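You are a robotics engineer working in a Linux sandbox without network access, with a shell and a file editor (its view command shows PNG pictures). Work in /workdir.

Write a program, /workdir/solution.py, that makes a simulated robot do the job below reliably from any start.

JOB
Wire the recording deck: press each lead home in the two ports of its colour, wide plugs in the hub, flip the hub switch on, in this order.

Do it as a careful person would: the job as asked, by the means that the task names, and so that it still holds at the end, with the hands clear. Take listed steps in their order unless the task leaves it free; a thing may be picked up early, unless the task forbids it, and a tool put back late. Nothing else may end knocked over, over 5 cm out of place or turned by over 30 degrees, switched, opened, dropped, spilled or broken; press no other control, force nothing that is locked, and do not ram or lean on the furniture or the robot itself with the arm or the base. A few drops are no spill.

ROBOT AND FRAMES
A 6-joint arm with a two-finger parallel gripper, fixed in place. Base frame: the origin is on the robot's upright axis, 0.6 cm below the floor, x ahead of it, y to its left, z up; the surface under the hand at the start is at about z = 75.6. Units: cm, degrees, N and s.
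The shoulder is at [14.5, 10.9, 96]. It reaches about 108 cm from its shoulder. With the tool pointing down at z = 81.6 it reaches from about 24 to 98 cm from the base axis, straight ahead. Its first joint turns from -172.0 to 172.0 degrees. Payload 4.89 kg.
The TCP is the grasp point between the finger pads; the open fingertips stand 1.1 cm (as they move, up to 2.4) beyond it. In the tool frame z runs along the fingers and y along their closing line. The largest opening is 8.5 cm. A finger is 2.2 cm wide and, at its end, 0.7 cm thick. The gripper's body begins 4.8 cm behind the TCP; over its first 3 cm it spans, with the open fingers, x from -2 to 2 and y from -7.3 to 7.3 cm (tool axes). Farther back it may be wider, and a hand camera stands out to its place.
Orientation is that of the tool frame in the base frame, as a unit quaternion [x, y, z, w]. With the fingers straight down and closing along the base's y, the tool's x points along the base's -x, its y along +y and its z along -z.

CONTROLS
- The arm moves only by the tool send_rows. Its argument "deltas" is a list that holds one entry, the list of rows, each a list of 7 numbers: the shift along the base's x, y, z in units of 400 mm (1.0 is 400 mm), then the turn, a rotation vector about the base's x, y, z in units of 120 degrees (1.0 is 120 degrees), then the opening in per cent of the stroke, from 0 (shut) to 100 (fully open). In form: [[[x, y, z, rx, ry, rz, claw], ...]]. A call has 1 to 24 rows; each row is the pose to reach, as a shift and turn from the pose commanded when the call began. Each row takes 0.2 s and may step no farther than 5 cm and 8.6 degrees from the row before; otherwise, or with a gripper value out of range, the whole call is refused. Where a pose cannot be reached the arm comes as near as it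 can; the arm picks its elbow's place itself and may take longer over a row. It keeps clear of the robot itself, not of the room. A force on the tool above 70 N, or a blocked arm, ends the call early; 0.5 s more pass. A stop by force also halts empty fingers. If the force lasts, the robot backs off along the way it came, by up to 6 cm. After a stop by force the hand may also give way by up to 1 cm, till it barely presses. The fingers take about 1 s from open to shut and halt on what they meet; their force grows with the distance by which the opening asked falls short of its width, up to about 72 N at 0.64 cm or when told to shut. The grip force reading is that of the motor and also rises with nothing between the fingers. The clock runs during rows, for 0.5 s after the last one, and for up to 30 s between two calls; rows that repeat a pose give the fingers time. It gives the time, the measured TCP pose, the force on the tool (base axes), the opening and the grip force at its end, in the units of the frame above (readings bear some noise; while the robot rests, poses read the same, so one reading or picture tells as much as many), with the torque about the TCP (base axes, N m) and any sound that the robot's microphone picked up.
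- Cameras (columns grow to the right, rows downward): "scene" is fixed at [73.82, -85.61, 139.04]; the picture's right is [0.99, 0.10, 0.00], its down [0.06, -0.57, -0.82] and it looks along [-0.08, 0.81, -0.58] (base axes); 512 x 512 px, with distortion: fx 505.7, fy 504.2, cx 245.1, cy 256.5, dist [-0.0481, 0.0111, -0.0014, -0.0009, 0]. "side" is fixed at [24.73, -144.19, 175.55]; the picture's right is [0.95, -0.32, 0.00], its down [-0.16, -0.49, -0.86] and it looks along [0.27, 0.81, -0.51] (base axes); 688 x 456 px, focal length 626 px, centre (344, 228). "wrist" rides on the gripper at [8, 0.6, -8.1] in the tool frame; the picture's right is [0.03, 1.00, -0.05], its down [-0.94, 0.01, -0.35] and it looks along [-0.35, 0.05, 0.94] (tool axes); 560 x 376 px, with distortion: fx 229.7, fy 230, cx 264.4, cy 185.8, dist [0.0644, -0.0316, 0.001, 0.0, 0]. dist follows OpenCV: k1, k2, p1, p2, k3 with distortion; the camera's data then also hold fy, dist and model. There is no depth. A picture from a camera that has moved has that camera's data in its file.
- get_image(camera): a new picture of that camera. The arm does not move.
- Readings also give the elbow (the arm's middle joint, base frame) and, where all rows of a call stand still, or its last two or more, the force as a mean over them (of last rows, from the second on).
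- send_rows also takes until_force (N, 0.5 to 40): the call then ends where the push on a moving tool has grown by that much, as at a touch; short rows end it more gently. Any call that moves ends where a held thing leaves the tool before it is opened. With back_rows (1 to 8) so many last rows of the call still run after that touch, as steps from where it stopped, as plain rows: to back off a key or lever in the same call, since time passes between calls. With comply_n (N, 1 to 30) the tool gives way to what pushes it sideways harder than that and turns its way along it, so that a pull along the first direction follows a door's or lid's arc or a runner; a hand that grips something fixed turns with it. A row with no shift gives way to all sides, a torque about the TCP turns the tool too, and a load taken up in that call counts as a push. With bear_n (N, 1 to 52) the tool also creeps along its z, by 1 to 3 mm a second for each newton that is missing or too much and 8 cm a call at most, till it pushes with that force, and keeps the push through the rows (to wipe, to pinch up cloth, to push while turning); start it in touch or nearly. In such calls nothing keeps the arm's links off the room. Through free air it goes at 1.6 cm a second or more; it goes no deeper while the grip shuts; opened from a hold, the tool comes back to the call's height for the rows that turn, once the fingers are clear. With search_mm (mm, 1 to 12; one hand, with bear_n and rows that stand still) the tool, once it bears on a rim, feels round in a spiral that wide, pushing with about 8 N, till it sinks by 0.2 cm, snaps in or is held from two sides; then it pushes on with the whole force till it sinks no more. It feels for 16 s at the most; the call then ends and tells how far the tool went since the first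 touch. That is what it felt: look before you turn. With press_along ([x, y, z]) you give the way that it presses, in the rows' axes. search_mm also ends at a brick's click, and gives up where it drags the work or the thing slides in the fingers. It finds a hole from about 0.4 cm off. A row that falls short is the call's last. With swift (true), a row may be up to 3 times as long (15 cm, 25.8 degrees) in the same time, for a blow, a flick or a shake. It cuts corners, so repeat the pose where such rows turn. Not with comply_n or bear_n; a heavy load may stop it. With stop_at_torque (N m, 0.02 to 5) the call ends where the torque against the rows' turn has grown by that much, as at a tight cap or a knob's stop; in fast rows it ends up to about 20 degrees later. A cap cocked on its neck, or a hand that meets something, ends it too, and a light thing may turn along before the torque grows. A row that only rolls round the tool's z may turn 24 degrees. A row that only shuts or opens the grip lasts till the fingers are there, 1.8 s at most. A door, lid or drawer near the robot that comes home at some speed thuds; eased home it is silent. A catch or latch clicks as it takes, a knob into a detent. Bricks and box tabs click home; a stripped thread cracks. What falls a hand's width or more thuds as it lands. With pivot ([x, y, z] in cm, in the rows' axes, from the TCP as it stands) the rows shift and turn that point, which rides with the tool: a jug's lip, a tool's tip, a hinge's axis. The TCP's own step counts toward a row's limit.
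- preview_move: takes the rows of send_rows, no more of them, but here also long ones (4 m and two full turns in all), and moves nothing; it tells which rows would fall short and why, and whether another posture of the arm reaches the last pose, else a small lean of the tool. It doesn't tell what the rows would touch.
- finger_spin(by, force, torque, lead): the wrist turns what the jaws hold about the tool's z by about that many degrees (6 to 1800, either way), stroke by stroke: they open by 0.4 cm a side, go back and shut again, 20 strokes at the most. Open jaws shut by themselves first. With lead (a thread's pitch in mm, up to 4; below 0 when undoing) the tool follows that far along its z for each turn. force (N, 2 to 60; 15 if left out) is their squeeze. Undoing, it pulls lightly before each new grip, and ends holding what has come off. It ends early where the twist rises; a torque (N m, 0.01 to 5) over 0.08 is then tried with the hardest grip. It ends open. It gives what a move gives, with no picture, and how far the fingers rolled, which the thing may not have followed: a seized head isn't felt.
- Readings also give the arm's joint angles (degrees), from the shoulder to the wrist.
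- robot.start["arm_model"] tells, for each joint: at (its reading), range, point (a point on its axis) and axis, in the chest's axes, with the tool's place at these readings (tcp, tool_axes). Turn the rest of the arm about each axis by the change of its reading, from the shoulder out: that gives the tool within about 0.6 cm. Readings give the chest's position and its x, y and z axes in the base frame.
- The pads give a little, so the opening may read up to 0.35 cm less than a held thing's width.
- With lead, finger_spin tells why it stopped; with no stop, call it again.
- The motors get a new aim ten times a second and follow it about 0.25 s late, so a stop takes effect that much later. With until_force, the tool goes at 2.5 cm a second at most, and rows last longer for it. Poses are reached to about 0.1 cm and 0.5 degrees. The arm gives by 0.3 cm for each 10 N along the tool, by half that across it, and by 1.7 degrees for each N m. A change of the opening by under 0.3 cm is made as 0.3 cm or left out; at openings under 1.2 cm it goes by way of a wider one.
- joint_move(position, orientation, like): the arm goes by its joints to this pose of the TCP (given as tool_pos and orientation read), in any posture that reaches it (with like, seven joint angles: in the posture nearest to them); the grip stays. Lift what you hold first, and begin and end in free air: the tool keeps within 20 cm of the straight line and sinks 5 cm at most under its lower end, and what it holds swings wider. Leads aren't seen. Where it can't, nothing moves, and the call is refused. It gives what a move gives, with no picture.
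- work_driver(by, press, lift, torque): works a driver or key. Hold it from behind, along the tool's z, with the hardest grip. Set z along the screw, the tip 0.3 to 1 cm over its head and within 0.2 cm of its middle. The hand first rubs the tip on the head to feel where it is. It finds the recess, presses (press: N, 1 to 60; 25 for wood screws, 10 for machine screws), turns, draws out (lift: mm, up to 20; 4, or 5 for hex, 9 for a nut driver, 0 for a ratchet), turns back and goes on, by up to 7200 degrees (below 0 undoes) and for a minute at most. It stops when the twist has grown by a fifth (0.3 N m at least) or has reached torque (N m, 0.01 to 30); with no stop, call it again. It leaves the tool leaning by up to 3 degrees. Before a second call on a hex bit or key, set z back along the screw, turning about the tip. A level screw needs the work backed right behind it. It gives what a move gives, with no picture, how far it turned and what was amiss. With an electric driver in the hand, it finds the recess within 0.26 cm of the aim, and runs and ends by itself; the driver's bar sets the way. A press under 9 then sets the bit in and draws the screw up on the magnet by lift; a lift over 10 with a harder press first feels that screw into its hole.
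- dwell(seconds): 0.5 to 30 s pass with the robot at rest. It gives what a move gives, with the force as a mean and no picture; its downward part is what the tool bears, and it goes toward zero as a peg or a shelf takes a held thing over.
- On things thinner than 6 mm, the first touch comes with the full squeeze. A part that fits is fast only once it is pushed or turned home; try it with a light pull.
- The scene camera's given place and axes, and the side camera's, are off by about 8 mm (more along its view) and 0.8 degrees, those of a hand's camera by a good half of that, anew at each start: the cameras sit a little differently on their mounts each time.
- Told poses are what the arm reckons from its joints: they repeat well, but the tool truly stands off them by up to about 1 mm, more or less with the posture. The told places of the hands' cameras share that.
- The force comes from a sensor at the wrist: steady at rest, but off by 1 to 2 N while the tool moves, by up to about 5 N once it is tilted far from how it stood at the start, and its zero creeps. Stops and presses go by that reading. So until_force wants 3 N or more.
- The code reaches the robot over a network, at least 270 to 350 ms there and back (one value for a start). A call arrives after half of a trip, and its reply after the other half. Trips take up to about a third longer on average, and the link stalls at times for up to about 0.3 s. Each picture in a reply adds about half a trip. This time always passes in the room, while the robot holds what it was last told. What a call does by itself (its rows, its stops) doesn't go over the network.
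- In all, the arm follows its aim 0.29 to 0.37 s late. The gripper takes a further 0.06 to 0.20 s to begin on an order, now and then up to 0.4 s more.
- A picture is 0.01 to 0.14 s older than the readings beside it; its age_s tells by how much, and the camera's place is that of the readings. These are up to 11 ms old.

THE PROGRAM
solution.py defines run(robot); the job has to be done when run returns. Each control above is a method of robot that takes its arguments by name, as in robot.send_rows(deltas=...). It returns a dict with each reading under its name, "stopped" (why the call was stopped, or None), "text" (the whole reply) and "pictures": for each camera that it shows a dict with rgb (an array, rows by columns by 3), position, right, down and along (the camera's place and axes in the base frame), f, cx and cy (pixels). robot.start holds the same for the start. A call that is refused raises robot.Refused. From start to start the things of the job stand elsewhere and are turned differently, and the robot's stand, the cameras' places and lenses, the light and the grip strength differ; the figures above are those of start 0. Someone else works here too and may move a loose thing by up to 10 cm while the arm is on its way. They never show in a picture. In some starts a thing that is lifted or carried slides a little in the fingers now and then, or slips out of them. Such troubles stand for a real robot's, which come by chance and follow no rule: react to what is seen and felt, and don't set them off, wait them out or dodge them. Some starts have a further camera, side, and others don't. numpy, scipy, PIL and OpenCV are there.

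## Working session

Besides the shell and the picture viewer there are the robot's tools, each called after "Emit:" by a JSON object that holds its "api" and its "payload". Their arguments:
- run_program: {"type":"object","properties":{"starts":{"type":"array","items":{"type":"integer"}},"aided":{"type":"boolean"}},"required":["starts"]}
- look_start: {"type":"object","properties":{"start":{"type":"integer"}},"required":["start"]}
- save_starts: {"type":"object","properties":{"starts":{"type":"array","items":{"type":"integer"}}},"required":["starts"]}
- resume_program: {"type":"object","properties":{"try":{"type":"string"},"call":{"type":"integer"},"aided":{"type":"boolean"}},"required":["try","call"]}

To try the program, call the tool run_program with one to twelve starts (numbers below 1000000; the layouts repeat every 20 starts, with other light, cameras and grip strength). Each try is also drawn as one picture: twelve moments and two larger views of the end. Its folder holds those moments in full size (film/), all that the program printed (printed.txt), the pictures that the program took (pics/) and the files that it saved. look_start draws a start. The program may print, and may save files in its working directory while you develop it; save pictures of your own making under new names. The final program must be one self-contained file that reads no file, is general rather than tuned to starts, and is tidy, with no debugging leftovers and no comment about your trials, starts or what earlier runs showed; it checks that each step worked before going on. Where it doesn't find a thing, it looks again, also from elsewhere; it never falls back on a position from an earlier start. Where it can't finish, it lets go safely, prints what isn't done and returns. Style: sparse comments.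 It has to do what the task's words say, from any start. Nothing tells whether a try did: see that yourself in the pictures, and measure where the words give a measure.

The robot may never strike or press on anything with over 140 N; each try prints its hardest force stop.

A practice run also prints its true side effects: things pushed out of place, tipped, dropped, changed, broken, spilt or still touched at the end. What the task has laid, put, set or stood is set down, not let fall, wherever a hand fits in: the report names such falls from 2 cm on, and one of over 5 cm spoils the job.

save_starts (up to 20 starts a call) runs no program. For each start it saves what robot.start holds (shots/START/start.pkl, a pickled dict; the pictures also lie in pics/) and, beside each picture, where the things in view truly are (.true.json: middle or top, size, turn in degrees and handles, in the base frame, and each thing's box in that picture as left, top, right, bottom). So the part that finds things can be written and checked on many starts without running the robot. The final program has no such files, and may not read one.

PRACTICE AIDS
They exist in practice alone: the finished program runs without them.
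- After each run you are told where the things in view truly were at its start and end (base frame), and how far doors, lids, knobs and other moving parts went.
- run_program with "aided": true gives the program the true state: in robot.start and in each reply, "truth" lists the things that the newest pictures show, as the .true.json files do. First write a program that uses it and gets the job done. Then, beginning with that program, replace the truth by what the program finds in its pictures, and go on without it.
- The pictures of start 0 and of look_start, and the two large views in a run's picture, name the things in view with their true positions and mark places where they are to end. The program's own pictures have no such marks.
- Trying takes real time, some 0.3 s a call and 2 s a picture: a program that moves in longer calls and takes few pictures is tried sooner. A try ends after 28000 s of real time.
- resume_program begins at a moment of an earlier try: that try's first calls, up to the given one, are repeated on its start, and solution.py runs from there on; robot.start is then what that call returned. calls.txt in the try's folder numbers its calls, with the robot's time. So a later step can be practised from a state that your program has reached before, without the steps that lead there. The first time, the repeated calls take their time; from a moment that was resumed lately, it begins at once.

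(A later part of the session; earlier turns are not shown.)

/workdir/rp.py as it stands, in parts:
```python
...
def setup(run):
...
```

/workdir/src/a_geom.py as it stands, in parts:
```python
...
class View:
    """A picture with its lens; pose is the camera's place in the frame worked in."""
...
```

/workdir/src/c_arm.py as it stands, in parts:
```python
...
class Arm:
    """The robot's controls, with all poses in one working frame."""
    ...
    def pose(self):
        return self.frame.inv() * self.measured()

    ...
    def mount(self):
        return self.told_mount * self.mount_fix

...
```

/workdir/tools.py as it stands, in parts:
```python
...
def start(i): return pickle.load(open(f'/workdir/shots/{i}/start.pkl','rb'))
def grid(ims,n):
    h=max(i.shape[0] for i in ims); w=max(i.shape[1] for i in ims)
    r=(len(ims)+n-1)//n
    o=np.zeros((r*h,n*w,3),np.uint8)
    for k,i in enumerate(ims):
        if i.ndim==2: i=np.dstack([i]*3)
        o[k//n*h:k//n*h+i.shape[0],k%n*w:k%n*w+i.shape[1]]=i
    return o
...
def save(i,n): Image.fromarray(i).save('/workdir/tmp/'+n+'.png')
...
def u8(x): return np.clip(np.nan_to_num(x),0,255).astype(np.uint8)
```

```bash
cd /workdir && cat src/f_grasp.py src/f_plan.py
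```

```text
WALL_Y = 33.7
HUB_HALF = 10.8
SHUT_REACH = 2.41
PINCH_GAP = 1.5
LOW_FLOOR, HIGH_FLOOR = 0.07, 0.47
LOCAL_X, LOCAL_Y = np.arange(-12, 5.01, CELL), np.arange(-7, 7.01, CELL)

# A firm grasp is good for pressing the plug home; any other only serves to lay it elsewhere.
Grasp = namedtuple("Grasp", "cost tool gap firm on_body")


@lru_cache(maxsize=None)
def hand_points(gap):
    """Points all over the gripper, in the tool frame."""
    half = gap / 2
    links = [(1.1, half, half, 0, 3.8), (1.1, half + PAD_THICK, half + PAD_THICK, 0, 3.8),
             (0.8, half + 1.45, half + 1.45, 1.3, 3), (0.8, half + 1.45, half + 3.0, 3, 4.2),
             (1.95, half + 0.2, 0.5, 3.8, 10), (1.95, half + 1.9, 2.2, 3.8, 10),
             (1.2, half + 3.0, 6.5, 4.2, 8), (1.2, 6.5, 6.5, 8, 10),
             (4.0, 1.5, 1.5, 10.2, 24), (1.6, 4.2, 4.2, 10.2, 24)]
    points = [(x * deep, side * (y0 + t * (y1 - y0)), SHUT_REACH - h0 - t * (h1 - h0))
              for deep, y0, y1, h0, h1 in links
              for x, side, t in product((-1, 0, 1), (-1, 1), np.linspace(0, 1, 5))]
    camera, connector = box(6, 10.3, 2.8, 2.2) - (0, 0, 8.7), box(-6.5, -3.5, 2.2, 2.5) - (0, 0, 11.5)
    return np.vstack([points, camera, connector])


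class Deck:
    """The ports, those of them that hold their plugs, and the room left for the hand."""

    def __init__(self, frame, ports):
        self.frame, self.ports, self.seated = frame, ports, set()
        self.wall_felt, self.slid = np.inf, 0.0
        self.microphone_y = max((p.y for p in ports if p.colour == "orange"), key=abs)

    @property
    def vacant(self):
        return [port for port in self.ports if port not in self.seated]

    def span(self, colour):
        return np.sort([port.y for port in self.ports if port.colour == colour])

    def begun(self, colour):
        return any(port.colour == colour for port in self.seated)

    def open(self, span):
        return not any(span[0] < port.y < span[1] for port in self.seated)

    def crossed(self, lead, frame=Pose()):
        """Whether the lead's plugs lie in the other order than their ports, along this frame's y."""
        plugs = sorted(lead.plugs, key=lambda plug: frame.inv()(plug.pose.p)[1])
        ports = sorted((port for port in self.ports if port.colour == lead.colour), key=lambda port: port.y)
        return len(plugs) == 2 and plugs[0].kind != ports[0].kind

    def fits(self, tool, gap, wall=WALL_Y):
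        x, y, z = tool(hand_points(round(gap, 1))).T
        blocked = (y > min(wall, self.wall_felt)) | (x > -0.1) & (z < np.where(y > HUB_HALF, 6.5, 5.1))
        blocked |= (x > 2.4) & (z < 7.5)
        blocked |= (x > 0.8) & (z < 9.8) & (abs(y - self.microphone_y) < 2.2)
        for port in self.seated:
            blocked |= (x > -3.7) & (z < 3.1) & (abs(y - port.y) < port.kind.half_width + 0.15)
        place = self.frame(tool.p)
        wrist = heading(tool) + wrap(self.frame.yaw - np.degrees(np.arctan2(place[1], place[0])) + 12)
        return abs(wrist) < 160 and not blocked.any()

    def entry(self, port, hold, gap):
        """The seated pose for a plug held like this, rolled a little if the wall asks for it."""
        for roll in range(8 if self.wall_felt < np.inf else 1):
            pose = seat(port) * Pose(R=rot("x", roll))
            if self.fits(pose * hold.inv(), gap, WALL_Y + 0.5):
                return pose
        return None


def heading(tool):
    return np.degrees(np.arctan2(-tool.R[0, 1], tool.R[1, 1]))


def centred(pose, tool):
    """Where a plug comes to lie in the tool frame as the pads close on its flanks."""
    local = tool.inv() * pose
    along = local.R[:, 0] * (1, 0, 1)
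    along /= np.linalg.norm(along)
    across = np.array([0, np.sign(local.R[1, 1]), 0])
    return Pose(local.p * (1, 0, 1), np.c_[along, across, np.cross(along, across)])


def hull(views, points, layer):
    """How surely these points are filled: the least that any view which sees them shows."""
    least = np.full(points.shape[:-1], 2, np.float32)
    for view in views:
        least = np.minimum(least, sample(layer(view) + 2 * (1 - view.free), view.project(points), 2.0))
    return np.where(least > 1.01, 0, least)


def on_local(image, points):
    return sample(image, (points[..., ::-1] - (LOCAL_Y[0], LOCAL_X[0])) / CELL)


def direction(degrees):
    return np.stack([np.cos(np.radians(degrees)), np.sin(np.radians(degrees))], -1)


def trace_cord(own):
    """Follows the cord from the sleeve on a local map: rows of x, y and heading, 0.4 cm apart."""
    own = cv2.GaussianBlur(own, (0, 0), 1.5)
    path = [(SLEEVE_END, 0.0, 0.0)]
    bends = lattice(*[(0, -4, 4, -9, 9, -15, 15)] * 2, 0).reshape(-1, 3)[:, (0, 1, 1, 2, 2)]
    while len(path) < 19:
        angles = path[-1][2] + bends.cumsum(1)
        ahead = path[-1][:2] - 0.4 * direction(angles).cumsum(1)
        merit = on_local(own, ahead) @ (0.3, 0.25, 0.15, 0.15, 0.15) - 0.0003 * (bends ** 2).sum(1)
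        best = merit.argmax()
        if merit[best] < 0.2:
            break
        path.append((*ahead[best, 0], angles[best, 0]))


def surroundings(plug, plugs, views, deck):
    """Local maps round a plug: other plugs, lying cords, raised cords, and its own colour."""
    ground = flat(plug.pose)(lattice(LOCAL_X, LOCAL_Y, 0))
    views = sorted(views, key=lambda v: np.linalg.norm(v.pose.p - plug.pose.p))[:4]
    solid = np.zeros(ground.shape[:2], np.float32)
    for other in plugs:
        x, y, _ = np.moveaxis(flat(other.pose).inv()(ground), -1, 0)
        solid += (abs(x) < BODY_HALF + 0.05) & (abs(y) < other.kind.half_width + 0.05)
        solid += (x > SLEEVE_END) & (x < 0) & (abs(y) < 0.35)
        solid += (x > 0) & (x < BODY_HALF + other.kind.tip) & (abs(y) < other.kind.tip_half_width)
    lying = hull(views, ground + (0, 0, 0.25), lambda v: v.thin)
    raised = hull(views, ground + (0, 0, 1.15), lambda v: v.thin)
    for colour, z in product({port.colour for port in deck.seated}, (1.7, 2.2)):
        raised = np.maximum(raised, hull(views, ground + (0, 0, z), lambda v: v.member[colour] * v.thin))
    own = np.maximum(*(hull(views, ground + (0, 0, z), lambda v: v.member[plug.colour]) for z in (0.2, 0.5)))
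    return np.dstack([solid, lying, raised]), own


def finger_places(plug, clutter, cord):
    """Yields places for the open fingers round body or cord, with what stands in their way."""
    kind = plug.kind
    xs = np.arange(SLEEVE_END, BODY_HALF + kind.tip, 0.1)
    widths = np.select([xs < -BODY_HALF - 0.01, xs < BODY_HALF + 0.01], [0.35, kind.half_width], kind.tip_half_width)
    fine = ndimage.zoom(cord, (4, 1), order=1, mode="nearest")
    outline = np.vstack([np.c_[xs, widths], np.c_[xs, -widths]]
                        + [fine[:, :2] + r * direction(fine[:, 2] + 90) for r in (-0.2, 0, 0.2)]
                        + [lattice(x, np.linspace(-1, 1, 15) * kind.half_width, 0)[:, :2] for x in (-BODY_HALF, BODY_HALF)])
    anchors = [(x, 0, 0, skew) for x in (-0.45, -0.15, -0.8, 0.3, 0.8, 1.3, 1.75, -1.25, -1.75)
               for skew in (0, -12, 12, -25, 25, -40, 40)]
    anchors += [(*row, skew) for row in cord[2:-2:2] for skew in (0, -15, 15, -35, 35, -55, 55)]
    cells = lattice(LOCAL_X, LOCAL_Y, 0)[..., :2]
    inside = abs(cells[..., 1]) < np.interp(cells[..., 0], xs, widths, 0, 0)
    clutter = clutter * np.float32(~inside * ramp(cKDTree(outline).query(cells, distance_upper_bound=0.3)[0], 0.12, 0.22))[..., None]
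    lengthwise, outward = np.linspace(-1.15, 1.15, 13)[:, None, None], np.arange(-2.45, 1.3, 0.1)[:, None]
    for x, y, angle, skew in anchors:
        along, across = direction(angle + skew), direction(angle + skew + 90)
        near = outline[abs((outline - (x, y)) @ along) < PAD_HALF + 0.15] - (x, y)
        faces, in_way = [], np.zeros(4)
        for side in (across, -across):
            edge = (near @ side).max()
            strips = on_local(clutter, (x, y) + lengthwise * along + (edge + outward) * side).sum(0)
            swept = (0.02 * strips * (edge + outward > 0)).cumsum(0)[-5:]
            choices = np.c_[np.minimum(swept / (0.03, 0.2, 0.3), (9, 1, 1)), (0.3, 0.14, 0.05, 0.01, 0)]
            best = np.argmin(choices @ (2, 1, 1, 1))
            faces.append(edge + 0.12 + 0.1 * best)
            in_way += choices[best]
        middle = (x, y) + across * (faces[0] - faces[1]) / 2
        yield middle, angle + skew, sum(faces), np.copysign(np.hypot(x, y), x), abs(skew), in_way


def hand_at(middle, floor, angle, lean):
    """The tool's pose with the lowest edge of its fingertips at the height of the floor."""
    tips = Pose((*middle, floor + PAD_HALF * abs(np.sin(np.radians(lean)))), attitude(angle, lean))
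    return tips * Pose((0, 0, -SHUT_REACH))


def repeats(tool, tried):
    return sum(2 * np.exp(-np.sum((tool.p - t.p) ** 2) - np.sum((tool.R - t.R) ** 2)) for t in tried)


def plan_grasp(plug, port, plugs, views, deck, tried=()):
    """The best grasp of a loose plug; tool poses that were tried in vain are avoided."""
    clutter, own = surroundings(plug, plugs, views, deck)
    options = []
    for middle, angle, gap, offset, skew, in_way in finger_places(plug, clutter, trace_cord(own)):
        solid, lying, raised, tight = in_way
        cost = 2 * solid + 3.2 * raised + tight + 0.012 * skew
        on_body, floor = abs(offset) < 2, LOW_FLOOR
        if not on_body:
            cost += 0.4 + 0.07 * abs(offset) + 1.6 * lying
        elif lying > 0.4:
            cost, floor = cost + 0.8 + 0.4 * abs(offset + 0.45), HIGH_FLOOR
        else:
            cost += 1.6 * lying + 0.25 * abs(offset + 0.45)
        leans = {8: 0, 2: 0.05, 20: 0.2, -12: 0.3, 33: 0.5, -25: 0.5}
        if floor == HIGH_FLOOR or offset > 0.5:
            leans = {2: 0, 8: 0.15, -12: 0.7, 20: 0.9}
        for (lean, extra), flip in product(leans.items(), (0, 180)):
            firm = -0.9 < offset < 0 and skew < 30 and 0 < lean < 10 and not flip
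            place = (middle, floor, angle + flip, lean, gap, on_body)
            options.append((cost + extra + 2 + flip / 300, False, place))
            if firm:
                options.append((cost + extra, True, place))

    ground, best = flat(plug.pose), Grasp(np.inf, None, 0, False, False)
    for cost, firm, (middle, floor, angle, lean, gap, on_body) in sorted(options, key=lambda o: o[0]):
        if cost >= best.cost:
            break
        tool = ground * hand_at(middle, floor, angle, lean)
        cost += repeats(tool, tried)
        if cost < best.cost and deck.fits(tool, gap):
            if not firm or deck.entry(port, centred(plug.pose, tool), 2 * plug.kind.half_width):
                best = Grasp(cost, tool, gap, firm, on_body)
    return best


def plan_pinch(lead, wish, view, deck, tried):
    """A pinch of the cord where the wish costs least: its cost, its place and the tool's pose.

    The place's x points across the cord, to the side where the plugs lie."""
    spot = lead.cord[wish(lead.cord).argmin()]
    origin = spot + (4, 0, 0)
    cells = origin + lattice(LOCAL_X, LOCAL_Y, 0)
    pixels = view.project(cells)
    own, leads = sample(view.member[lead.colour] * view.thin, pixels), sample(view.thin, pixels)
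    points = cells[(own > 0.5) & (distance_to(lead.cord, cells) < 1)][:, :2]
    lengthwise, outward = np.linspace(-1.3, 1.3, 14)[:, None, None], np.arange(-16, 17) / 10
    best = np.inf, None, None
    for point in points[::6]:
        near = points[np.linalg.norm(points - point, axis=1) < 1.2]
        if len(near) < 20:
            continue
        middle = near.mean(0)
        spreads, axes = np.linalg.eigh(np.cov(near.T))
        across = axes[:, 0] * np.sign(axes[:, 0] @ (lead.ends.mean(0)[:2] - middle))
        patch = middle - origin[:2] + lengthwise * axes[:, 1] + outward[:, None] * across
        in_way = on_local(leads - own, patch).sum() + on_local(own, patch)[:, abs(outward) > 0.65].sum()
        cost = wish(middle) + 0.03 * in_way + 2 * ramp(spreads[1], 0.35, 0.15)
        place = Pose((*middle, 0), rot("z", np.degrees(np.arctan2(across[1], across[0]))))
        floor = on_ground(place(box(-1.5, 1.5, PAD_HALF, 0)))[:, 2].max() * 1.1 - 0.03
        for side, lean in product((90, -90), (0, 20, 35)):
            tool = place * hand_at((0, 0), floor, side, lean)
            total = cost + lean / 40 + 0.2 * (side < 0) + repeats(tool, tried)
            if total < best[0] and deck.fits(tool, PINCH_GAP):
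                best = total, place, tool
    return best


BERTHS = np.linspace(-27, 27, 11)
HALF_LANE = 4.6
LOOP_LENGTH = 17.3


def shared(one, two):
    """How far ranges overlap; below zero, the gap between them."""
    return np.minimum(one[..., 1], two[..., 1]) - np.maximum(one[..., 0], two[..., 0])


def remote(lane, span):
    return ramp(shared(lane, span), -11, -15)


def stacking(lanes, levels):
    """How much the lead of each column lies on top of the lead of each row."""
    return (levels > levels[:, None]) * ramp(shared(lanes[:, None], lanes), 0.5, 3)


def plan_work(leads, levels, efforts, deck):
    """The next lead, with the berth to lay it in, or with None if it is to be wired.

    A seated cord traps what lies under it, so leads are moved until they can be wired in an
    order in which each lies on top and comes to lie over no loose one."""
    count = len(leads)
    spans = np.array([deck.span(lead.colour) for lead in leads])
    begun = np.array([deck.begun(lead.colour) for lead in leads])
    ranks = np.array(list(permutations(range(count))))
    precedes = (ranks[:, :, None] < ranks[:, None]).reshape(len(ranks), -1).astype(float)
    encloses = shared(spans[:, None], spans) >= np.ptp(spans, axis=1)
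    berths = BERTHS[:, None] + (-HALF_LANE, HALF_LANE)
    crossed = sum((0.4 * ramp(shared(berths, deck.span(port.colour)), 0, 3) for port in deck.seated), 0 * BERTHS)

    def weigh(spent, step, lanes, levels):
        stack = stacking(lanes, levels)
        buries = ramp(shared(spans[:, None] + (-2, 2), lanes), 0.3, 3.5)
        orders = precedes @ (3 * buries + 3 * stack + 1.5 * encloses + 4 * begun).ravel()
        fetching = np.maximum(remote(lanes, spans), 0.8 * stack.max(0)).sum() + 0.3 * stack.sum()
        step = step or (leads[ranks[orders.argmin()].argmin()], None)
        return spent + orders.min() + fetching, spent, step, lanes, levels

    best = weigh(0, None, np.array([lead.lane for lead in leads]), levels)
    plans = [best]
    for depth in range(5):
        longer = []
        for _, spent, step, lanes, levels in plans:
            costs = spent + efforts + 9 * begun + 3 * stacking(lanes, levels).sum(1)
            for k, b in np.argwhere((costs[:, None] < best[0]) & (abs(lanes.mean(1)[:, None] - BERTHS) > 6)):
                moved = np.arange(count) == k
                longer.append(weigh(costs[k] + crossed[b], step if depth else (leads[k], BERTHS[b]),
                                    np.where(moved[:, None], berths[b], lanes),
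                                    np.where(moved, levels.max() + 1, levels)))
        plans = sorted(longer, key=lambda plan: plan[0])[:50]
        best = min([best] + plans, key=lambda plan: plan[0])
    note('  plan', round(best[0], 1), ' '.join(f'{l.colour[0].upper()}[{l.lane[0]:.0f},{l.lane[1]:.0f}]{len(l.plugs)}' + (f'>{q.mean():.0f}' if q[0] != l.lane[0] else '') for l, q in zip(leads, best[3]))) #DEV
    return best[2]


def loop_place(colour, middle, leeway, tops):
    """Where the bend of a lead is best laid so that it and its plugs rest on the bare deck."""
    others = np.clip(sum(top for other, top in tops.items() if other != colour), 0, 1)
    crowd = cv2.blur(others, (37, 45))
    places = lattice(np.arange(-25.5, -22.4, 0.5), np.arange(BERTHS[0], BERTHS[-1], 0.5), 0).reshape(-1, 3)
    cost = ((places[:, 1] - middle) / leeway) ** 2 + 0.1 * abs(places[:, 0] + 25)
    cost += 6 * on_map(cv2.blur(others, (27, 33)), places)
    cost += sum(6 * on_map(crowd, places + (LOOP_LENGTH, y, 0)) for y in (-3.7, 3.7))
    return places[cost.argmin()]


def free_spots(colour, start, leads, tops, deck):
    """Places for laying down the end of a lead that lies at start, the best first, with their costs."""
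    spots = lattice(np.arange(-14, -5.4, 0.75), np.arange(-27, 24.1, 0.75), 0).reshape(-1, 3)
    others = np.clip(sum(tops.values()) - 0.7 * tops[colour], 0, 1)
    way = distance_to(start[None], spots)
    cost = 14 * on_map(cv2.blur(others, (50, 55)), spots) + 0.08 * way + 1.5 * ramp(way, 4, 2)
    cost += 0.05 * abs(spots[:, 0] + 8) + 0.03 * np.maximum(-shared(spots[:, (1, 1)], deck.span(colour)), 0)
    for lead in leads:
        if lead.colour != colour:
            cost += ramp(shared(spots[:, (1, 1)], lead.lane), -3, 0)
            continue
        for mate in (plug.pose.p for plug in lead.plugs if np.linalg.norm(plug.pose.p - start) > 0.9):
            cost += 2 * ramp(distance_to(mate[None], spots), 6.5, 3)
            cost += 1.5 * ((spots[:, 1] - mate[1]) * (start[1] - mate[1]) < 0)
    order = np.argsort(cost)
    return spots[order], cost[order]
```

```bash
cd /workdir && cat rp.py tools.py ed.py sm.py rd.sh tr.py t10.py; cat src/x4.py
```

```text
from tools import *
import sys,time,glob
class Stop(Exception): pass
class Replay:
    class Refused(Exception): pass
    def __init__(s,run,upto=10**9):
        s.L=log(run); s.start=s.L[0][2]; s.i=0; s.upto=upto
    def get(s,i):
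        r=dict(s.L[i][2])
        if r.get('pictures'): r['pictures']={c:{**p,'rgb':cv2.imdecode(p['rgb'],1)} for c,p in r['pictures'].items()}
        return r
    def __getattr__(s,name):
        def call(**kw):
            s.i+=1
            if s.i>s.upto or s.i>=len(s.L): raise Stop
            assert s.L[s.i][0]==name,(s.i,name,s.L[s.i][0])
            return s.get(s.i)
        return call
exec(open('/workdir/solution.py').read())
_D['notes']=sys.stdout; _D['save']=False
def sheet(run,kind,n,lo=0,hi=10**9,scale=1,every=1):
    fs=[f for f in sorted(glob.glob(f'/workdir/runs/{run}/d*.jpg')) if any(k in f for k in kind.split()) and lo<=int(f.split('/')[-1][1:5])<=hi][::every]
    ims=[]
    for f in fs:
        im=np.array(Image.open(f)); im=cv2.resize(im,None,fx=scale,fy=scale,interpolation=cv2.INTER_AREA)
        if 'round' not in f: cv2.putText(im,f.split('/')[-1][1:5],(3,12),0,.4,(255,255,255))
        ims.append(im)
    return grid(ims,n)
import os,re
def setup(run):
    R=Replay(run); arm=Arm(R); c=f'/workdir/runs/{run}/cal.pkl'
    if not os.path.exists(c):
        o=_D['notes']; _D['notes']=open(os.devnull,'w')
        arm.frame,_=find_deck([View(R.start["pictures"][k]) for k in ("scene","wrist")]); ports=read_ports(arm); _D['notes']=o
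        pickle.dump({'fix':(arm.mount_fix.p,arm.mount_fix.R),'ports':[(p.colour,p.y) for p in ports],'frames':[(0,arm.frame.p,arm.frame.R,[])]},open(c,'wb'))
    C=pickle.load(open(c,'rb')); arm.mount_fix=Pose(*C['fix'])
    ports=[Port(k,LEADS[k][int(abs(y)>HUB_HALF)],y) for k,y in C['ports']]
    deck=Deck(Pose(),ports)
    def view(i):
        n,p,Rm,seated=[f for f in C['frames'] if f[0]<=i+6][-1]
        deck.frame=arm.frame=Pose(p,Rm); deck.seated={ports[k] for k in seated}
        r=R.get(i); v=View(r['pictures']['wrist']); arm.reply=[x[2] for x in R.L[:i] if 'opening' in x[2]][-1]; v.gap=arm.reply['opening']; return arm.place(v)
    rounds=[int(x) for x in re.findall(r'round \d+ call (\d+)',open(f'/workdir/runs/{run}/notes.txt').read())]
    return R,arm,deck,view,rounds
import pickle, numpy as np, cv2, json
from PIL import Image
def start(i): return pickle.load(open(f'/workdir/shots/{i}/start.pkl','rb'))
def grid(ims,n):
    h=max(i.shape[0] for i in ims); w=max(i.shape[1] for i in ims)
    r=(len(ims)+n-1)//n
    o=np.zeros((r*h,n*w,3),np.uint8)
    for k,i in enumerate(ims):
        if i.ndim==2: i=np.dstack([i]*3)
        o[k//n*h:k//n*h+i.shape[0],k%n*w:k%n*w+i.shape[1]]=i
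    return o
def up(i,s): return cv2.resize(i,None,fx=s,fy=s,interpolation=cv2.INTER_CUBIC)
def save(i,n): Image.fromarray(i).save('/workdir/tmp/'+n+'.png')
def K(p): return np.array([[p['f'],0,p['cx']],[0,p.get('fy',p['f']),p['cy']],[0,0,1.]])
def Rc(p): return np.array([p['right'],p['down'],p['along']],float)
def ray(p,uv):
    n=cv2.undistortPoints(np.array(uv,float).reshape(-1,1,2),K(p),np.array(p.get('dist',np.zeros(5)),float)).reshape(-1,2)
    return np.c_[n,np.ones(len(n))]@Rc(p)
def onz(p,uv,z):
    d=ray(p,uv); o=np.array(p['position']); return o+d*((z-o[2])/d[:,2:3])
def log(run): return pickle.load(open(f'/workdir/runs/{run}/log.pkl','rb'))
def pics(L,c='wrist'): return [r['pictures'][c] for n,k,r in L[1:] if c in r.get('pictures',{})]
def u8(x): return np.clip(np.nan_to_num(x),0,255).astype(np.uint8)
def rep(name,old,new,count=1):
    p=f'/workdir/src/{name}.py'; s=open(p).read()
    assert old in s,('missing',old[:60])
    open(p,'w').write(s.replace(old,new,count))
def span(name,first,until,new):
    p=f'/workdir/src/{name}.py'; s=open(p).read()
    a=s.index(first); b=s.index(until,a+1) if until else len(s)
    open(p,'w').write(s[:a]+new+s[b:])
import sys,glob,re
def summary(d):
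    t=open(d+'/notes.txt').read(); out=[]
    for r in re.split(r'\nround ',t)[1:]:
        call=r.split()[2]; m=re.search(r'-> (\w+) (\w+)(.*)',r)
        if not m: out.append(f'{call}:end'); continue
        s=m[1][0]+m[2][0].upper()
        if m[1]=='move': s+=f"{float(m[3].strip(' []').split()[1]):.0f}"
        g=re.search(r'grasp cost (\S+) firm (\w+) body (\w+)',r)
        if g: s+=('' if g[2]=='True' else 'b' if g[3]=='True' else 'c')+(f'{float(g[1]):.1f}' if float(g[1])>.7 else '')
        if 'snap' in r: s+='+'
        if 'search' in r: s+='S'
        if ' lever ' in r: s+='L'
        if 'flip True' in r: s+='f'
        if 'rolled' in r: s+='R'
        if 'blocked' in r: s+='K'
        if 'snagged' in r: s+='G'
        if 'rise stopped' in r: s+='^'
        if 'thud' in r: s+='THUD'
        if re.search(r'carried.*stopped',r): s+='#'
        if 'aside' in r: s+='>'
        if 'FAILED' in r:
            last=[l.split()[0] for l in r.split('FAILED')[0].strip().split('\n') if l.split()[0] not in('aside','carried')][-1]
            s=f'{call}:{s}!{last}'
        elif '+' not in s: s=f'{call}:{s}'
        out.append(s)
    print(d.split('/')[-1],' '.join(out),'EXC' if 'Traceback' in t else '',open(d+'/printed.txt').read().strip()[-80:])
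for d in sorted(glob.glob(f'/workdir/runs/{sys.argv[1]}*'),key=lambda d:int(d.split('start')[-1])): summary(d)
#!/bin/sh
# rd.sh run call : one round's notes
awk -v c="$2" '/^round /{p=($4==c)} p' /workdir/runs/$1/notes.txt | grep -v '^   [wnr][A-Z](' | cut -c1-${3:-150}
from rp import *
run,lo,hi=sys.argv[1],int(sys.argv[2]),int(sys.argv[3])
R,arm,deck,view,rounds=setup(run)
view([r for r in rounds if r<=lo][-1])
for i in range(lo,hi):
    n,k,r=R.L[i]
    if n=='send_rows':
        arm.reply=r; P=arm.pose
        print(i,len(k['deltas'][0]),P.p,f'h{heading(P):.0f}',P.R[:,2],arm.force,r['opening'],extra(r,110))
from rp import *
class Dry(Job):
    def relocate(s,lead,m,l): print('  RELOCATE',lead.colour,m,loop_place(lead.colour,m,l,s.tops)); return True
    def wire(s,*a): return True
    def tug(s,l): print('  TUG',l.colour); return True
for run in sys.argv[1:]:
    run,k=run.split(':'); print(run,k)
    R,arm,deck,view,rounds=setup(run); c=rounds[int(k)]
    j=Dry(arm,deck); V=[view(i) for i in range(c-6,c+1,2)]; t0=time.time()
    C=pickle.load(open(f'runs/{run}/cal.pkl','rb'))
    if 'levels' in C: j.levels,j.shifts=map(Counter,C['levels'][c])
    V=[read_colours(v) for v in V]; t1=time.time(); j.read_leads(V); t2=time.time(); j.step(); print('  t',np.diff([t0,t1,t2,time.time()]))

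def _run(robot):
    arm = Arm.__new__(Arm); arm.robot = robot; arm.reply = robot.start
    arm.aim = arm.measured(); arm.gap = 0
    one = abs(arm.aim.p[2] - 80) < 0.5
    arm.frame = Pose((77.51, -12.36, 75.43), rot('z', -7.643)) if one else Pose((86.73, -17.97, 76.73), rot('z', -13.144))
    name, y = ('narrow yellow plug', 21.02) if one else ('narrow green plug', 14.5)
    def tell(s, look=True):
        t = ''
        if look:
            r = robot.get_image(camera='wrist')
            for q in r['truth']:
                if q['name'] == name:
                    P = arm.frame.inv() * Pose(q['centre'], rot('z', q['yaw'] + 90)) * Pose((2.1 - q['size'][2] / 2, 0, 0)); t += f"plug {P.p - (-1.35, y, 2.4)} {P.yaw:.0f} {q['tilt']}"
                if 'panel' in q['name']: t += f" panel {q.get('centre')} {q['yaw']}"
        print(s, arm.pose((-1.1, 0, 2.41)) - (0, y, 0), arm.force, np.array(arm.reply['wrist_torque']) @ arm.frame.R, arm.reply['opening'], extra(arm.reply), t)
    tell('start')
    arm.move(arm.pose, rest=2); tell('relax')
    arm.move(gap=2.0, rest=4); tell('open')
    arm.move(rest=10); tell('wait')
    def at(x, z, lean): return Pose((x, y, z), attitude(0, lean)) * Pose((1.1, 0, -2.41))
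    arm.move(at(-3.7, 2.0, 0), at(-3.7, 0.5, 0), step=0.5); tell('behind')
    arm.move(gap=0.8, rest=4); tell('narrow')
    arm.move(at(-2.8, 0.4, 0), step=0.1, until_force=4); tell('touch')
    x = arm.pose((-1.1, 0, 2.41))[0]
    arm.move(at(x, -0.7, 0), step=0.2, rest=2); tell('down')
    for lean in (-3, -6, -9, -12, -15, -18):
        arm.move(at(x, -0.7, lean), turn=1.5, rest=2); tell(f'lean {lean}')
        if arm.heard('snap'): break
```

```bash
cd /workdir && python sm.py 015; ls runs/015_start7; nproc; free -g
```

```text
015_start0 38:mG20f 62:mB-27 85:mW-24f 109:mO-27 wG+ nG+ 184:mY16f 209:wYb2.3> 229:wYR!rolled 248:nY1.2R!rolled 267:wY1.2R!rolled 286:wY1.4R!rolled 305:nY2.8R!rolled 324:wY0.9R!rolled 343:nYb2.9> 363:nYR!rolled 382:wYR!rolled 401:nY1.5R!rolled 420:nY1.1R!rolled 439:nY1.9!shut 459:nYR!rolled 478:mY15!landed 492:mY15!landed 506:mY16 529:mY9!landed 543:mY9f 566:wYR!rolled 585:wYR!rolled 604:end  
015_start1 38:mG21f 61:mB-27 84:mO-24 nW+ wW+ 159:mG12 wG+ nG+ 234:mY15f nY+L wY+ wR+ 348:nR0.8L!lever 388:nRb3.9> 408:nR!shut 428:nR4.1S!0.63 465:nR!shut 485:nR3.4!shut 505:nR>!held 533:nR3.9>!held 561:nR1.0L!lever 601:aY 618:aYL 642:aGL 666:aRL 690:aWL 714:aGL 738:aWL 762:aYL 786:aY 803:aRL 827:aWL 851:aGL 875:aWL 899:aGL 923:aY 931:end  
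015_start3 38:mG26f 62:mG-4 85:mB-27 108:mW-24 131:mG12 wG+ 180:nGc2.8> nG+ nY+ 251:wYc2.8> wY+ 298:mR26f 322:mR26 wR+ 371:nRL!lever 411:aRL 435:aR 449:aRL 473:nRc2.7> nR+L 533:mO-1 556:mW-13 579:wW!0.20 wW+L nW+L 686:rO0.9L!lever 725:aOL 749:aO 766:aO 777:aWL 801:aWL 825:aRL 849:aRL 873:aO 884:aGL 908:aGL 932:aYL 956:aYL 980:aO 997:aRL 1021:aWL 1045:aWL 1069:aRL 1093:aYL 1117:aGL 1141:aYL 1165:aGL 1189:aR 1197:end  
015_start4 38:mG26!landed 52:mG26!landed 66:mG26!landed 80:mG26!landed 94:mG26!landed 110:mG26!landed 124:mG26!landed 138:mG26!landed 152:mR26f 176:mR-0 199:mB-26 222:mW-6 245:nG!1.00 279:mW22 302:mB-27!landed 316:mB-27 339:mO-20 362:mW-12 386:mG12 411:wGR!rolled 430:nG1.0R!rolled 449:nG2.0R!rolled 468:nG2.6R!rolled 487:mG16f 510:wG>!shut 530:mG6f 554:nG!0.05 584:mG14 607:end  
015_start5 38:mG24f 62:mG-7 85:mB-27 108:mO-24 131:mW-17 154:mG12 wG+ 203:nGb2.6> nG+ nY+ wY+ 302:mR14f wW+ 352:tW nW+L rO1.7+ 437:rOL!lever aO+L rB+ rB+ wR0.8+ 592:tR nR+SK 645:end  all seated; switch True
015_start6 38:mG26f 61:mG0 84:mB-27 107:mW-26 130:mG12 wG+ nG+ 206:nYc3.6> 226:wYb2.5> nY+ 272:wYc2.8> wY+ 318:mR26f 341:mO0 364:mW-10 nW+ wW2.0+L rO+ rO+ rB+ rB+ nR+ 591:wRc2.7> wR+ 637:end  all seated; switch True
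015_start7 92:mG24!shut 191:mB23 239:mG11!shut 279:mG11!shut 348:mG11f 396:mB-26 443:mO-27 nG+L 610:wGb2.5> wG+ 880:nWc2.6> 924:mW-16 EXC EXC
015_start8 38:mG26f 62:mG-4 85:mB-27 108:mO-27 131:mW-16 154:mG12 177:mG7 nG+ wG1.4+ nY+ wY2.9+S 309:aGL 333:nY1.2L!lever 375:aYL 399:aY 416:nY!0.75 448:nY0.8L!lever 496:nY0.8!0.05 526:tY!shut 542:tY!shut 558:tY!shut 574:nYb3.6> 594:nY1.4!0.05 624:nY4.5L!lever 665:tY!shut 681:nY!0.05 711:aY 728:tY!shut 744:end  
cal.pkl
calls.txt
d0092_round.jpg
d0094_grasp.jpg
d0191_round.jpg
d0194_grasp.jpg
d0239_round.jpg
d0241_grasp.jpg
d0279_round.jpg
d0281_grasp.jpg
d0348_round.jpg
d0351_grasp.jpg
d0396_round.jpg
d0398_grasp.jpg
d0443_round.jpg
d0445_grasp.jpg
d0549_round.jpg
d0552_grasp.jpg
d0559_held.jpg
d0610_round.jpg
d0613_grasp.jpg
d0713_round.jpg
d0716_grasp.jpg
d0723_held.jpg
d0880_round.jpg
d0883_grasp.jpg
d0924_round.jpg
d0926_grasp.jpg
film
film.png
log.pkl
notes.txt
pics
printed.txt
solution.py
2
               total        used        free      shared  buff/cache   available
Mem:               3           0           3           0           0           3
Swap:              0           0           0
```

```bash
cd /workdir && cat > t12.py <<'E'
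from rp import *
run=sys.argv[1]
R,arm,deck,view,rounds=setup(run)
c=rounds[int(sys.argv[2])]
V=[view(i) for i in range(c-6,c+1,2)]
print(arm.mount.p, arm.mount.R, V[0].focal, V[0].centre, V[0].rgb.shape)
for v in V: print(v.pose.p)
save(grid([u8(v.rgb) for v in V],2),'a')
E
python t12.py 015_start7 1; grep -c shift runs/015_start7/notes.txt; tail -32 runs/015_start7/notes.txt | cut -c1-170
```

```text
[ 8.26  1.06 -9.15] [[-0.08 -0.89 -0.45]
 [ 1.   -0.07 -0.03]
 [-0.01 -0.45  0.89]] [190.7 190.1] [282.4 199.1] (376, 560, 3)
[-16.48  -7.88  13.31]
[-16.99 -21.29  13.04]
[-17.37 -19.32  11.92]
[-16.59 -24.02  14.31]
51
  adjust [ 0.39 -0.02  0.  ] [2 4 4 6 6 6 6 6 4 4] 0 0.029 0.01
  adjust [ 0.48  0.24 -1.01] [ 4  4 14 16 10 10  8 16 10  6] 0 0.027 0.03
  adjust [ 0.48  0.24 -1.  ] [ 3  4  8 16 10  8  8 16 10  6] 0 0.026 0.02
  adjust [ 0.48  0.23 -1.  ] [ 3  4  8 16 10  8  8 16  3 10  6  1] 1 0.029 0.02
  adjust [-0.1   0.02 -0.03] [0 6 6 6 6 6 6 6 4 4] 0 0.026 0.01
  adjust [ 0.47  0.17 -0.96] [ 0  6 12 16 16 10  8 16 10  6] 0 0.032 0.02
  adjust [ 0.47  0.16 -0.95] [ 0  6 10 14 12  8  8 16 10  6] 0 0.033 0.02
  adjust [ 0.47  0.15 -0.95] [ 4  6 10 14 12  8  8 16  6 10  6] 1 0.032 0.02
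  adjust [-0.06  0.03  0.  ] [2 4 6 6 6 6 6 6 4 4] 0 0.031 0.01
  adjust [ 0.47  0.18 -0.96] [ 2  3 12 16 14 10 10 14 10 10] 0 0.037 0.03
  adjust [ 0.45  0.2  -0.98] [ 2  3 12 16 10  8  8 12 10  8] 0 0.033 0.03
  adjust [ 0.44  0.2  -0.98] [ 3  3 12 16 10  8  8 12  3 10  8] 4 0.033 0.03
  adjust [-0.05  0.01 -0.03] [1 4 6 6 6 6 6 6 4 4] 0 0.036 0.01
  adjust [ 0.47  0.21 -0.98] [ 1  4 12 16 14 10 10 18 10  8] 0 0.033 0.03
  adjust [ 0.47  0.21 -0.97] [ 1  4 10 14 10  8  8 16 10  6] 0 0.034 0.03
  adjust [ 0.47  0.21 -0.97] [ 4  4 10 14 10  8  8 16  5 10  6] 2 0.042 0.03
Traceback (most recent call last):
  File "solution.py", line 1758, in run
    try: _run(robot)
         ~~~~^^^^^^^
  File "solution.py", line 1675, in run
    if job.wire_all():
       ~~~~~~~~~~~~^^
  File "solution.py", line 1595, in wire_all
    views = self.overview()
  File "solution.py", line 1376, in overview
    locate(arm)
    ~~~~~~^^^^^
  File "solution.py", line 1667, in locate
    raise LookupError("the deck's ports could not be made out")
LookupError: the deck's ports could not be made out
```

View /workdir/tmp/a.png

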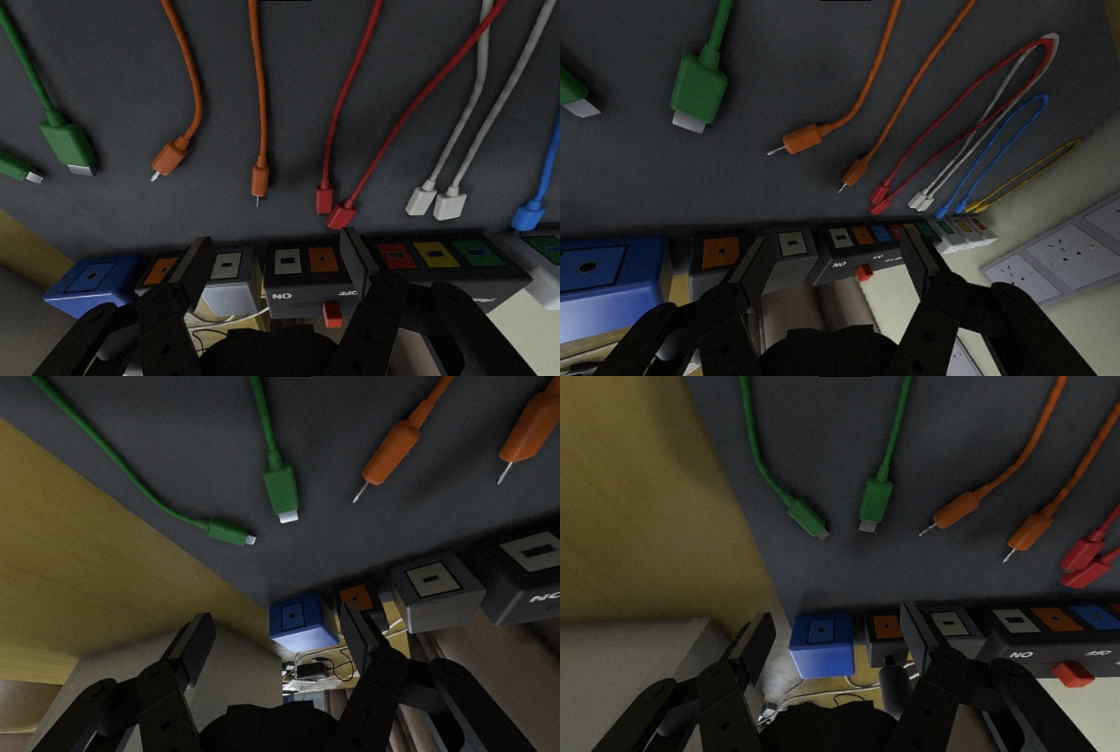

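```bash
cd /workdir && cat > t13.py <<'E'
from rp import *
for d in sorted(os.listdir('shots'),key=int):
    s=start(d)
    class R: start=s
    a=Arm(R); v=View(s['pictures']['wrist']); m=a.told_mount
    tilt=-np.degrees(np.arcsin(m.R[0,2])); top=np.degrees(np.arctan(v.centre[1]/v.focal[1]))
    print(d,m.p,f'tilt {tilt:.0f} f {v.focal[0]:.0f} top {tilt-top:.0f} tips {np.degrees(np.arctan2(m.p[0]-1.1,1.1-m.p[2])):.0f} side {np.degrees(np.arcsin(m.R[1,2])):.0f} roll {np.degrees(np.arcsin(m.R[0,0])):.0f}',v.rgb.shape[:2])
E
python t13.py
```

```text
0 [ 7.91  0.59 -8.15] tilt 20 f 230 top -18 tips 36 side 3 roll 1 (376, 560)
1 [ 7.77  0.24 -7.72] tilt 21 f 197 top -22 tips 37 side -2 roll -1 (376, 560)
2 [ 8.09  0.42 -7.93] tilt 29 f 209 top -12 tips 38 side -2 roll 3 (376, 560)
3 [ 8.24  0.4  -8.24] tilt 20 f 208 top -22 tips 37 side 3 roll 5 (376, 560)
4 [ 7.98  0.25 -8.32] tilt 27 f 210 top -14 tips 36 side -2 roll 4 (376, 560)
5 [ 7.63 -0.53 -7.8 ] tilt 25 f 206 top -16 tips 36 side -1 roll 5 (376, 560)
6 [ 8.19 -0.09 -7.89] tilt 26 f 206 top -15 tips 38 side -2 roll 0 (376, 560)
7 [ 8.07  0.55 -8.15] tilt 26 f 191 top -20 tips 37 side -2 roll -5 (376, 560)
8 [ 7.46  0.08 -7.59] tilt 29 f 223 top -10 tips 36 side -2 roll 2 (376, 560)
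9 [ 7.87  0.33 -7.96] tilt 29 f 209 top -14 tips 37 side 1 roll -2 (376, 560)
10 [ 7.42 -0.23 -7.63] tilt 26 f 202 top -18 tips 36 side -1 roll -3 (376, 560)
11 [ 8.35 -0.02 -7.86] tilt 22 f 188 top -22 tips 39 side -3 roll -2 (376, 560)
12 [ 8.16  0.2  -7.79] tilt 23 f 209 top -20 tips 38 side -2 roll 2 (376, 560)
13 [ 7.74 -0.64 -7.74] tilt 29 f 189 top -14 tips 37 side 1 roll 1 (376, 560)
14 [ 7.54  0.33 -8.17] tilt 23 f 226 top -18 tips 35 side 3 roll -4 (376, 560)
15 [ 7.71 -0.41 -8.  ] tilt 22 f 227 top -18 tips 36 side -3 roll 4 (376, 560)
16 [ 8.28  0.3  -8.25] tilt 24 f 206 top -17 tips 38 side -0 roll -1 (376, 560)
17 [ 7.31  0.08 -7.78] tilt 28 f 218 top -13 tips 35 side -4 roll 3 (376, 560)
18 [ 7.83  0.52 -7.79] tilt 27 f 217 top -13 tips 37 side 1 roll 5 (376, 560)
19 [ 8.38  0.16 -8.27] tilt 30 f 212 top -10 tips 38 side 0 roll -1 (376, 560)
20 [ 7.98  0.12 -7.95] tilt 26 f 182 top -20 tips 37 side 1 roll -0 (376, 560)
23 [ 7.98 -0.15 -8.07] tilt 23 f 178 top -23 tips 37 side -2 roll 1 (376, 560)
32 [ 7.88 -0.23 -8.22] tilt 24 f 219 top -16 tips 36 side 0 roll 2 (376, 560)
```

```bash
cd /workdir && ./rd.sh 015_start1 348 130 | tail -22; ./rd.sh 015_start3 371 130 | tail -20; ./rd.sh 015_start3 686 130 | tail -19
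```

```text
   seat green 14.5 [-0.26 -0.05  0.02] 0.42 [0.99 0.98]
  plan 2.7 B[-32,-22]2 O[-28,-20]2 R[-28,4]1
   narrow [-5.23 -7.14  0.45] -19 score 0.79 grasp 0.8 cost 1.1
  -> narrow red to 27.5
   close [-0.02 -0.02 -0.  ] 0 0.84
   grasp cost 0.84 firm True body True gap 2.04 [-0.8   0.15  0.22] skew 0 lean 8 z 0.45 true [-0.12  0.11  0.01] -1 tilt 90
   landed [ 0.   -0.02  0.09] 
   shut 1.32 27.7 
   carried [ 0.27 -0.53 -0.77] 1.27 
   held [ 0.06 -0.02 -0.  ] pitch 1.4 score 0.66 kept 0.63 true [-0.17  0.05  0.02] -0 tilt 90
      -0.65 [-0.72 -0.01 -0.01] [-0.86 -0.3  -0.28] 1.27 
      -0.30 [-0.51 -0.01  0.01] [-6.5   0.75  0.58] 1.27 
      0.05 [-0.3   0.01  0.02] [-11.28  -0.63  -0.1 ] 1.27 
      0.40 [0.03 0.   0.03] [-11.6   -0.69   0.81] 1.27 
      lever 0 [-2.85 -0.12  0.03] [-4.91 -2.67 14.83] 
      lever -3 [-2.84 -0.06 -0.01] [-6.59 -1.22 15.1 ] 
      lever -6 [-2.85 -0.06 -0.01] [-7.66 -2.09 15.42] 
      lever -9 [-2.91 -0.08 -0.  ] [-11.05  -2.08  15.5 ] 
      lever -12 [-2.95 -0.1   0.01] [-11.46  -1.56  15.54] 
      lever -15 [-2.98 -0.1   0.01] [-10.76  -2.01  16.48] 
   FAILED
  shift [ 0.2   0.   -0.16] [ 0.17  0.02 -0.13] 13 12
   narrow [-8.71 25.58  0.45] 60 score 0.86 grasp 0.1 cost 0.1
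  -> narrow red to 27.5
   close [-0.12  0.01  0.  ] 0 0.86
   grasp cost 0.07 firm True body True gap 2.34 [-0.45 -0.    0.22] skew 0 lean 8 z 0.45 true [-0.03 -0.05 -0.04] -180 tilt 90
   landed [-0.02 -0.01 -0.01] 
   shut 1.29 71.1 
   carried [ 0.32 -0.36  0.13] 1.32 
   held [ 0.1  0.  -0. ] pitch 1.5 score 0.55 kept 0.51 true [-0.19 -0.05  0.  ] -180 tilt 90
      -0.65 [-0.69  0.03  0.04] [-0.48 -0.21  0.31] 1.29 
      -0.30 [-0.47  0.    0.06] [-5.96 -0.42  1.22] 1.29 
      0.05 [-0.21  0.02  0.05] [-9.13 -0.4   2.89] 1.29 
      0.40 [0.13 0.03 0.03] [-9.22 -0.66  3.88] 1.29 
      lever 0 [-2.74 -0.02 -0.02] [-4.61 -2.   17.49] 
      lever -3 [-2.74 -0.03  0.  ] [-5.04 -2.35 18.07] 
      lever -6 [-2.74 -0.02 -0.01] [-5.29 -2.86 17.24] 
      lever -9 [-2.79 -0.01 -0.01] [-6.59 -2.91 15.75] 
      lever -12 [-2.85 -0.   -0.  ] [-12.13  -4.34  19.16] 
      lever -15 [-2.97 -0.   -0.01] [-11.82  -2.94  19.94] 
   FAILED
  shift [ 0.4   0.   -0.32] [ 0.23  0.   -0.19] 14 14
   round [-6.9   1.41  0.55] -5 score 0.82 grasp 0.9 cost 4.0
  -> round orange to -20.5
   close [ 0.03 -0.05 -0.  ] -2 0.52
   grasp cost 0.90 firm True body True gap 2.24 [-0.8  -0.    0.22] skew 0 lean 8 z 0.55 true [-0.09 -0.03 -0.01] 1 tilt 90
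   landed [-0.    0.04  0.01] 
   shut 1.2 71.1 
   carried [-0.07  0.59  0.47] 1.2 
   held [-0.05  0.03 -0.  ] pitch -0.2 score 0.54 kept 0.48 true [-0.04  0.02  0.05] 1 tilt 91
      -1.35 [-1.4  -0.01  0.01] [-0.58  0.44  0.72] 1.2 
      -1.00 [-1.08 -0.05  0.03] [-2.73 -1.18  0.62] 1.2 
      -0.65 [-0.74 -0.05  0.01] [-4.06 -1.08  0.73] 1.2 
      -0.30 [-0.53 -0.08  0.03] [-7.78 -0.68  2.48] 1.2 
      0.05 [-0.29 -0.06  0.05] [-11.45  -0.98   2.85] 1.2 
      lever 0 [-3.13  0.01  0.04] [-5.69  1.35 19.75] 
      lever -3 [-3.09  0.02  0.03] [-7.18  1.43 19.91] 
      lever -6 [-3.15  0.01  0.03] [-9.51  0.68 20.24] 
      lever -9 [-3.27 -0.04  0.02] [-15.32   0.11  21.69] 
   FAILED
  shift [0. 0. 0.] [0. 0. 0.] 12 10
```

```bash
cd /workdir && python tr.py 015_start3 380 402 | cut -c1-170; sed -n '380,384p' runs/015_start3/calls.txt | cut -c1-150
```

```text
380 10 [-8.82 24.98  6.56] h0 [ 0.14 -0.   -0.99] [ 0.32 -0.36  0.13] 1.32 
382 18 [-3.42 27.43  4.54] h0 [ 0.14 -0.   -0.99] [0.64 0.07 0.3 ] 1.29 
383 5 [-2.89 27.5   4.58] h0 [ 0.14 -0.   -0.99] [-0.48 -0.21  0.31] 1.29 
384 4 [-2.67 27.47  4.6 ] h0 [ 0.13 -0.   -0.99] [-5.96 -0.42  1.22] 1.29 
385 4 [-2.4  27.49  4.59] h0 [ 0.13 -0.   -0.99] [-9.13 -0.4   2.89] 1.29 
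386 4 [-2.07 27.5   4.57] h0 [ 0.13 -0.   -0.99] [-9.22 -0.66  3.88] 1.29 
387 2 [-2.08 27.49  4.57] h0 [ 0.13 -0.   -0.99] [-0.42  0.43  0.5 ] 1.29 
388 3 [-2.08 27.49  4.56] h0 [ 0.13 -0.   -0.99] [-0.   -0.16  0.27] 1.96 
389 7 [-4.31 27.44  4.36] h-0 [-0. -0. -1.] [ 1.06 -0.07  0.2 ] 1.96 
390 4 [-4.31 27.44  4.36] h-0 [-0. -0. -1.] [ 0.72 -0.04  0.16] 0.73 
391 4 [-4.29 27.45  3.73] h-0 [-0. -0. -1.] [ 0.92 -0.07  0.7 ] 0.73 
392 16 [-3.75 27.47  3.63] h-0 [-0. -0. -1.] [-0.57  0.14  0.1 ] 0.73 ['stopped in row 9: the force on the tool changed by as much as was asked; the commanded pose now li
393 2 [-3.82 27.44  3.76] h0 [-0. -0. -1.] [0.43 0.28 0.2 ] 0.73 
394 10 [-3.84 27.43  2.4 ] h0 [-0. -0. -1.] [ 0.64 -0.21  1.1 ] 0.73 ['stopped in row 10: the force on the tool changed by as much as was asked; the commanded pose now li
395 7 [-3.84 27.45  2.39] h0 [ 0. -0. -1.] [-4.61 -2.   17.49] 0.73 
396 5 [-3.72 27.44  2.46] h0 [-0.05 -0.   -1.  ] [-5.04 -2.35 18.07] 0.73 
397 5 [-3.62 27.45  2.49] h0 [-0.09 -0.   -1.  ] [-5.29 -2.86 17.24] 0.73 
398 4 [-3.54 27.47  2.53] h0 [-0.14 -0.   -0.99] [-6.59 -2.91 15.75] 0.73 
399 5 [-3.47 27.47  2.57] h0 [-0.19 -0.   -0.98] [-12.13  -4.34  19.16] 0.73 
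400 5 [-3.42 27.47  2.6 ] h0 [-0.25  0.   -0.97] [-11.82  -2.94  19.94] 0.73 
401 5 [-4.11 27.5   2.71] h0 [ 0.  0. -1.] [1.27 0.14 0.2 ] 0.73 
380 945.3 s send_rows
381 945.6 s get_image
382 950.5 s send_rows
383 952.5 s send_rows
384 954.4 s send_rows
```

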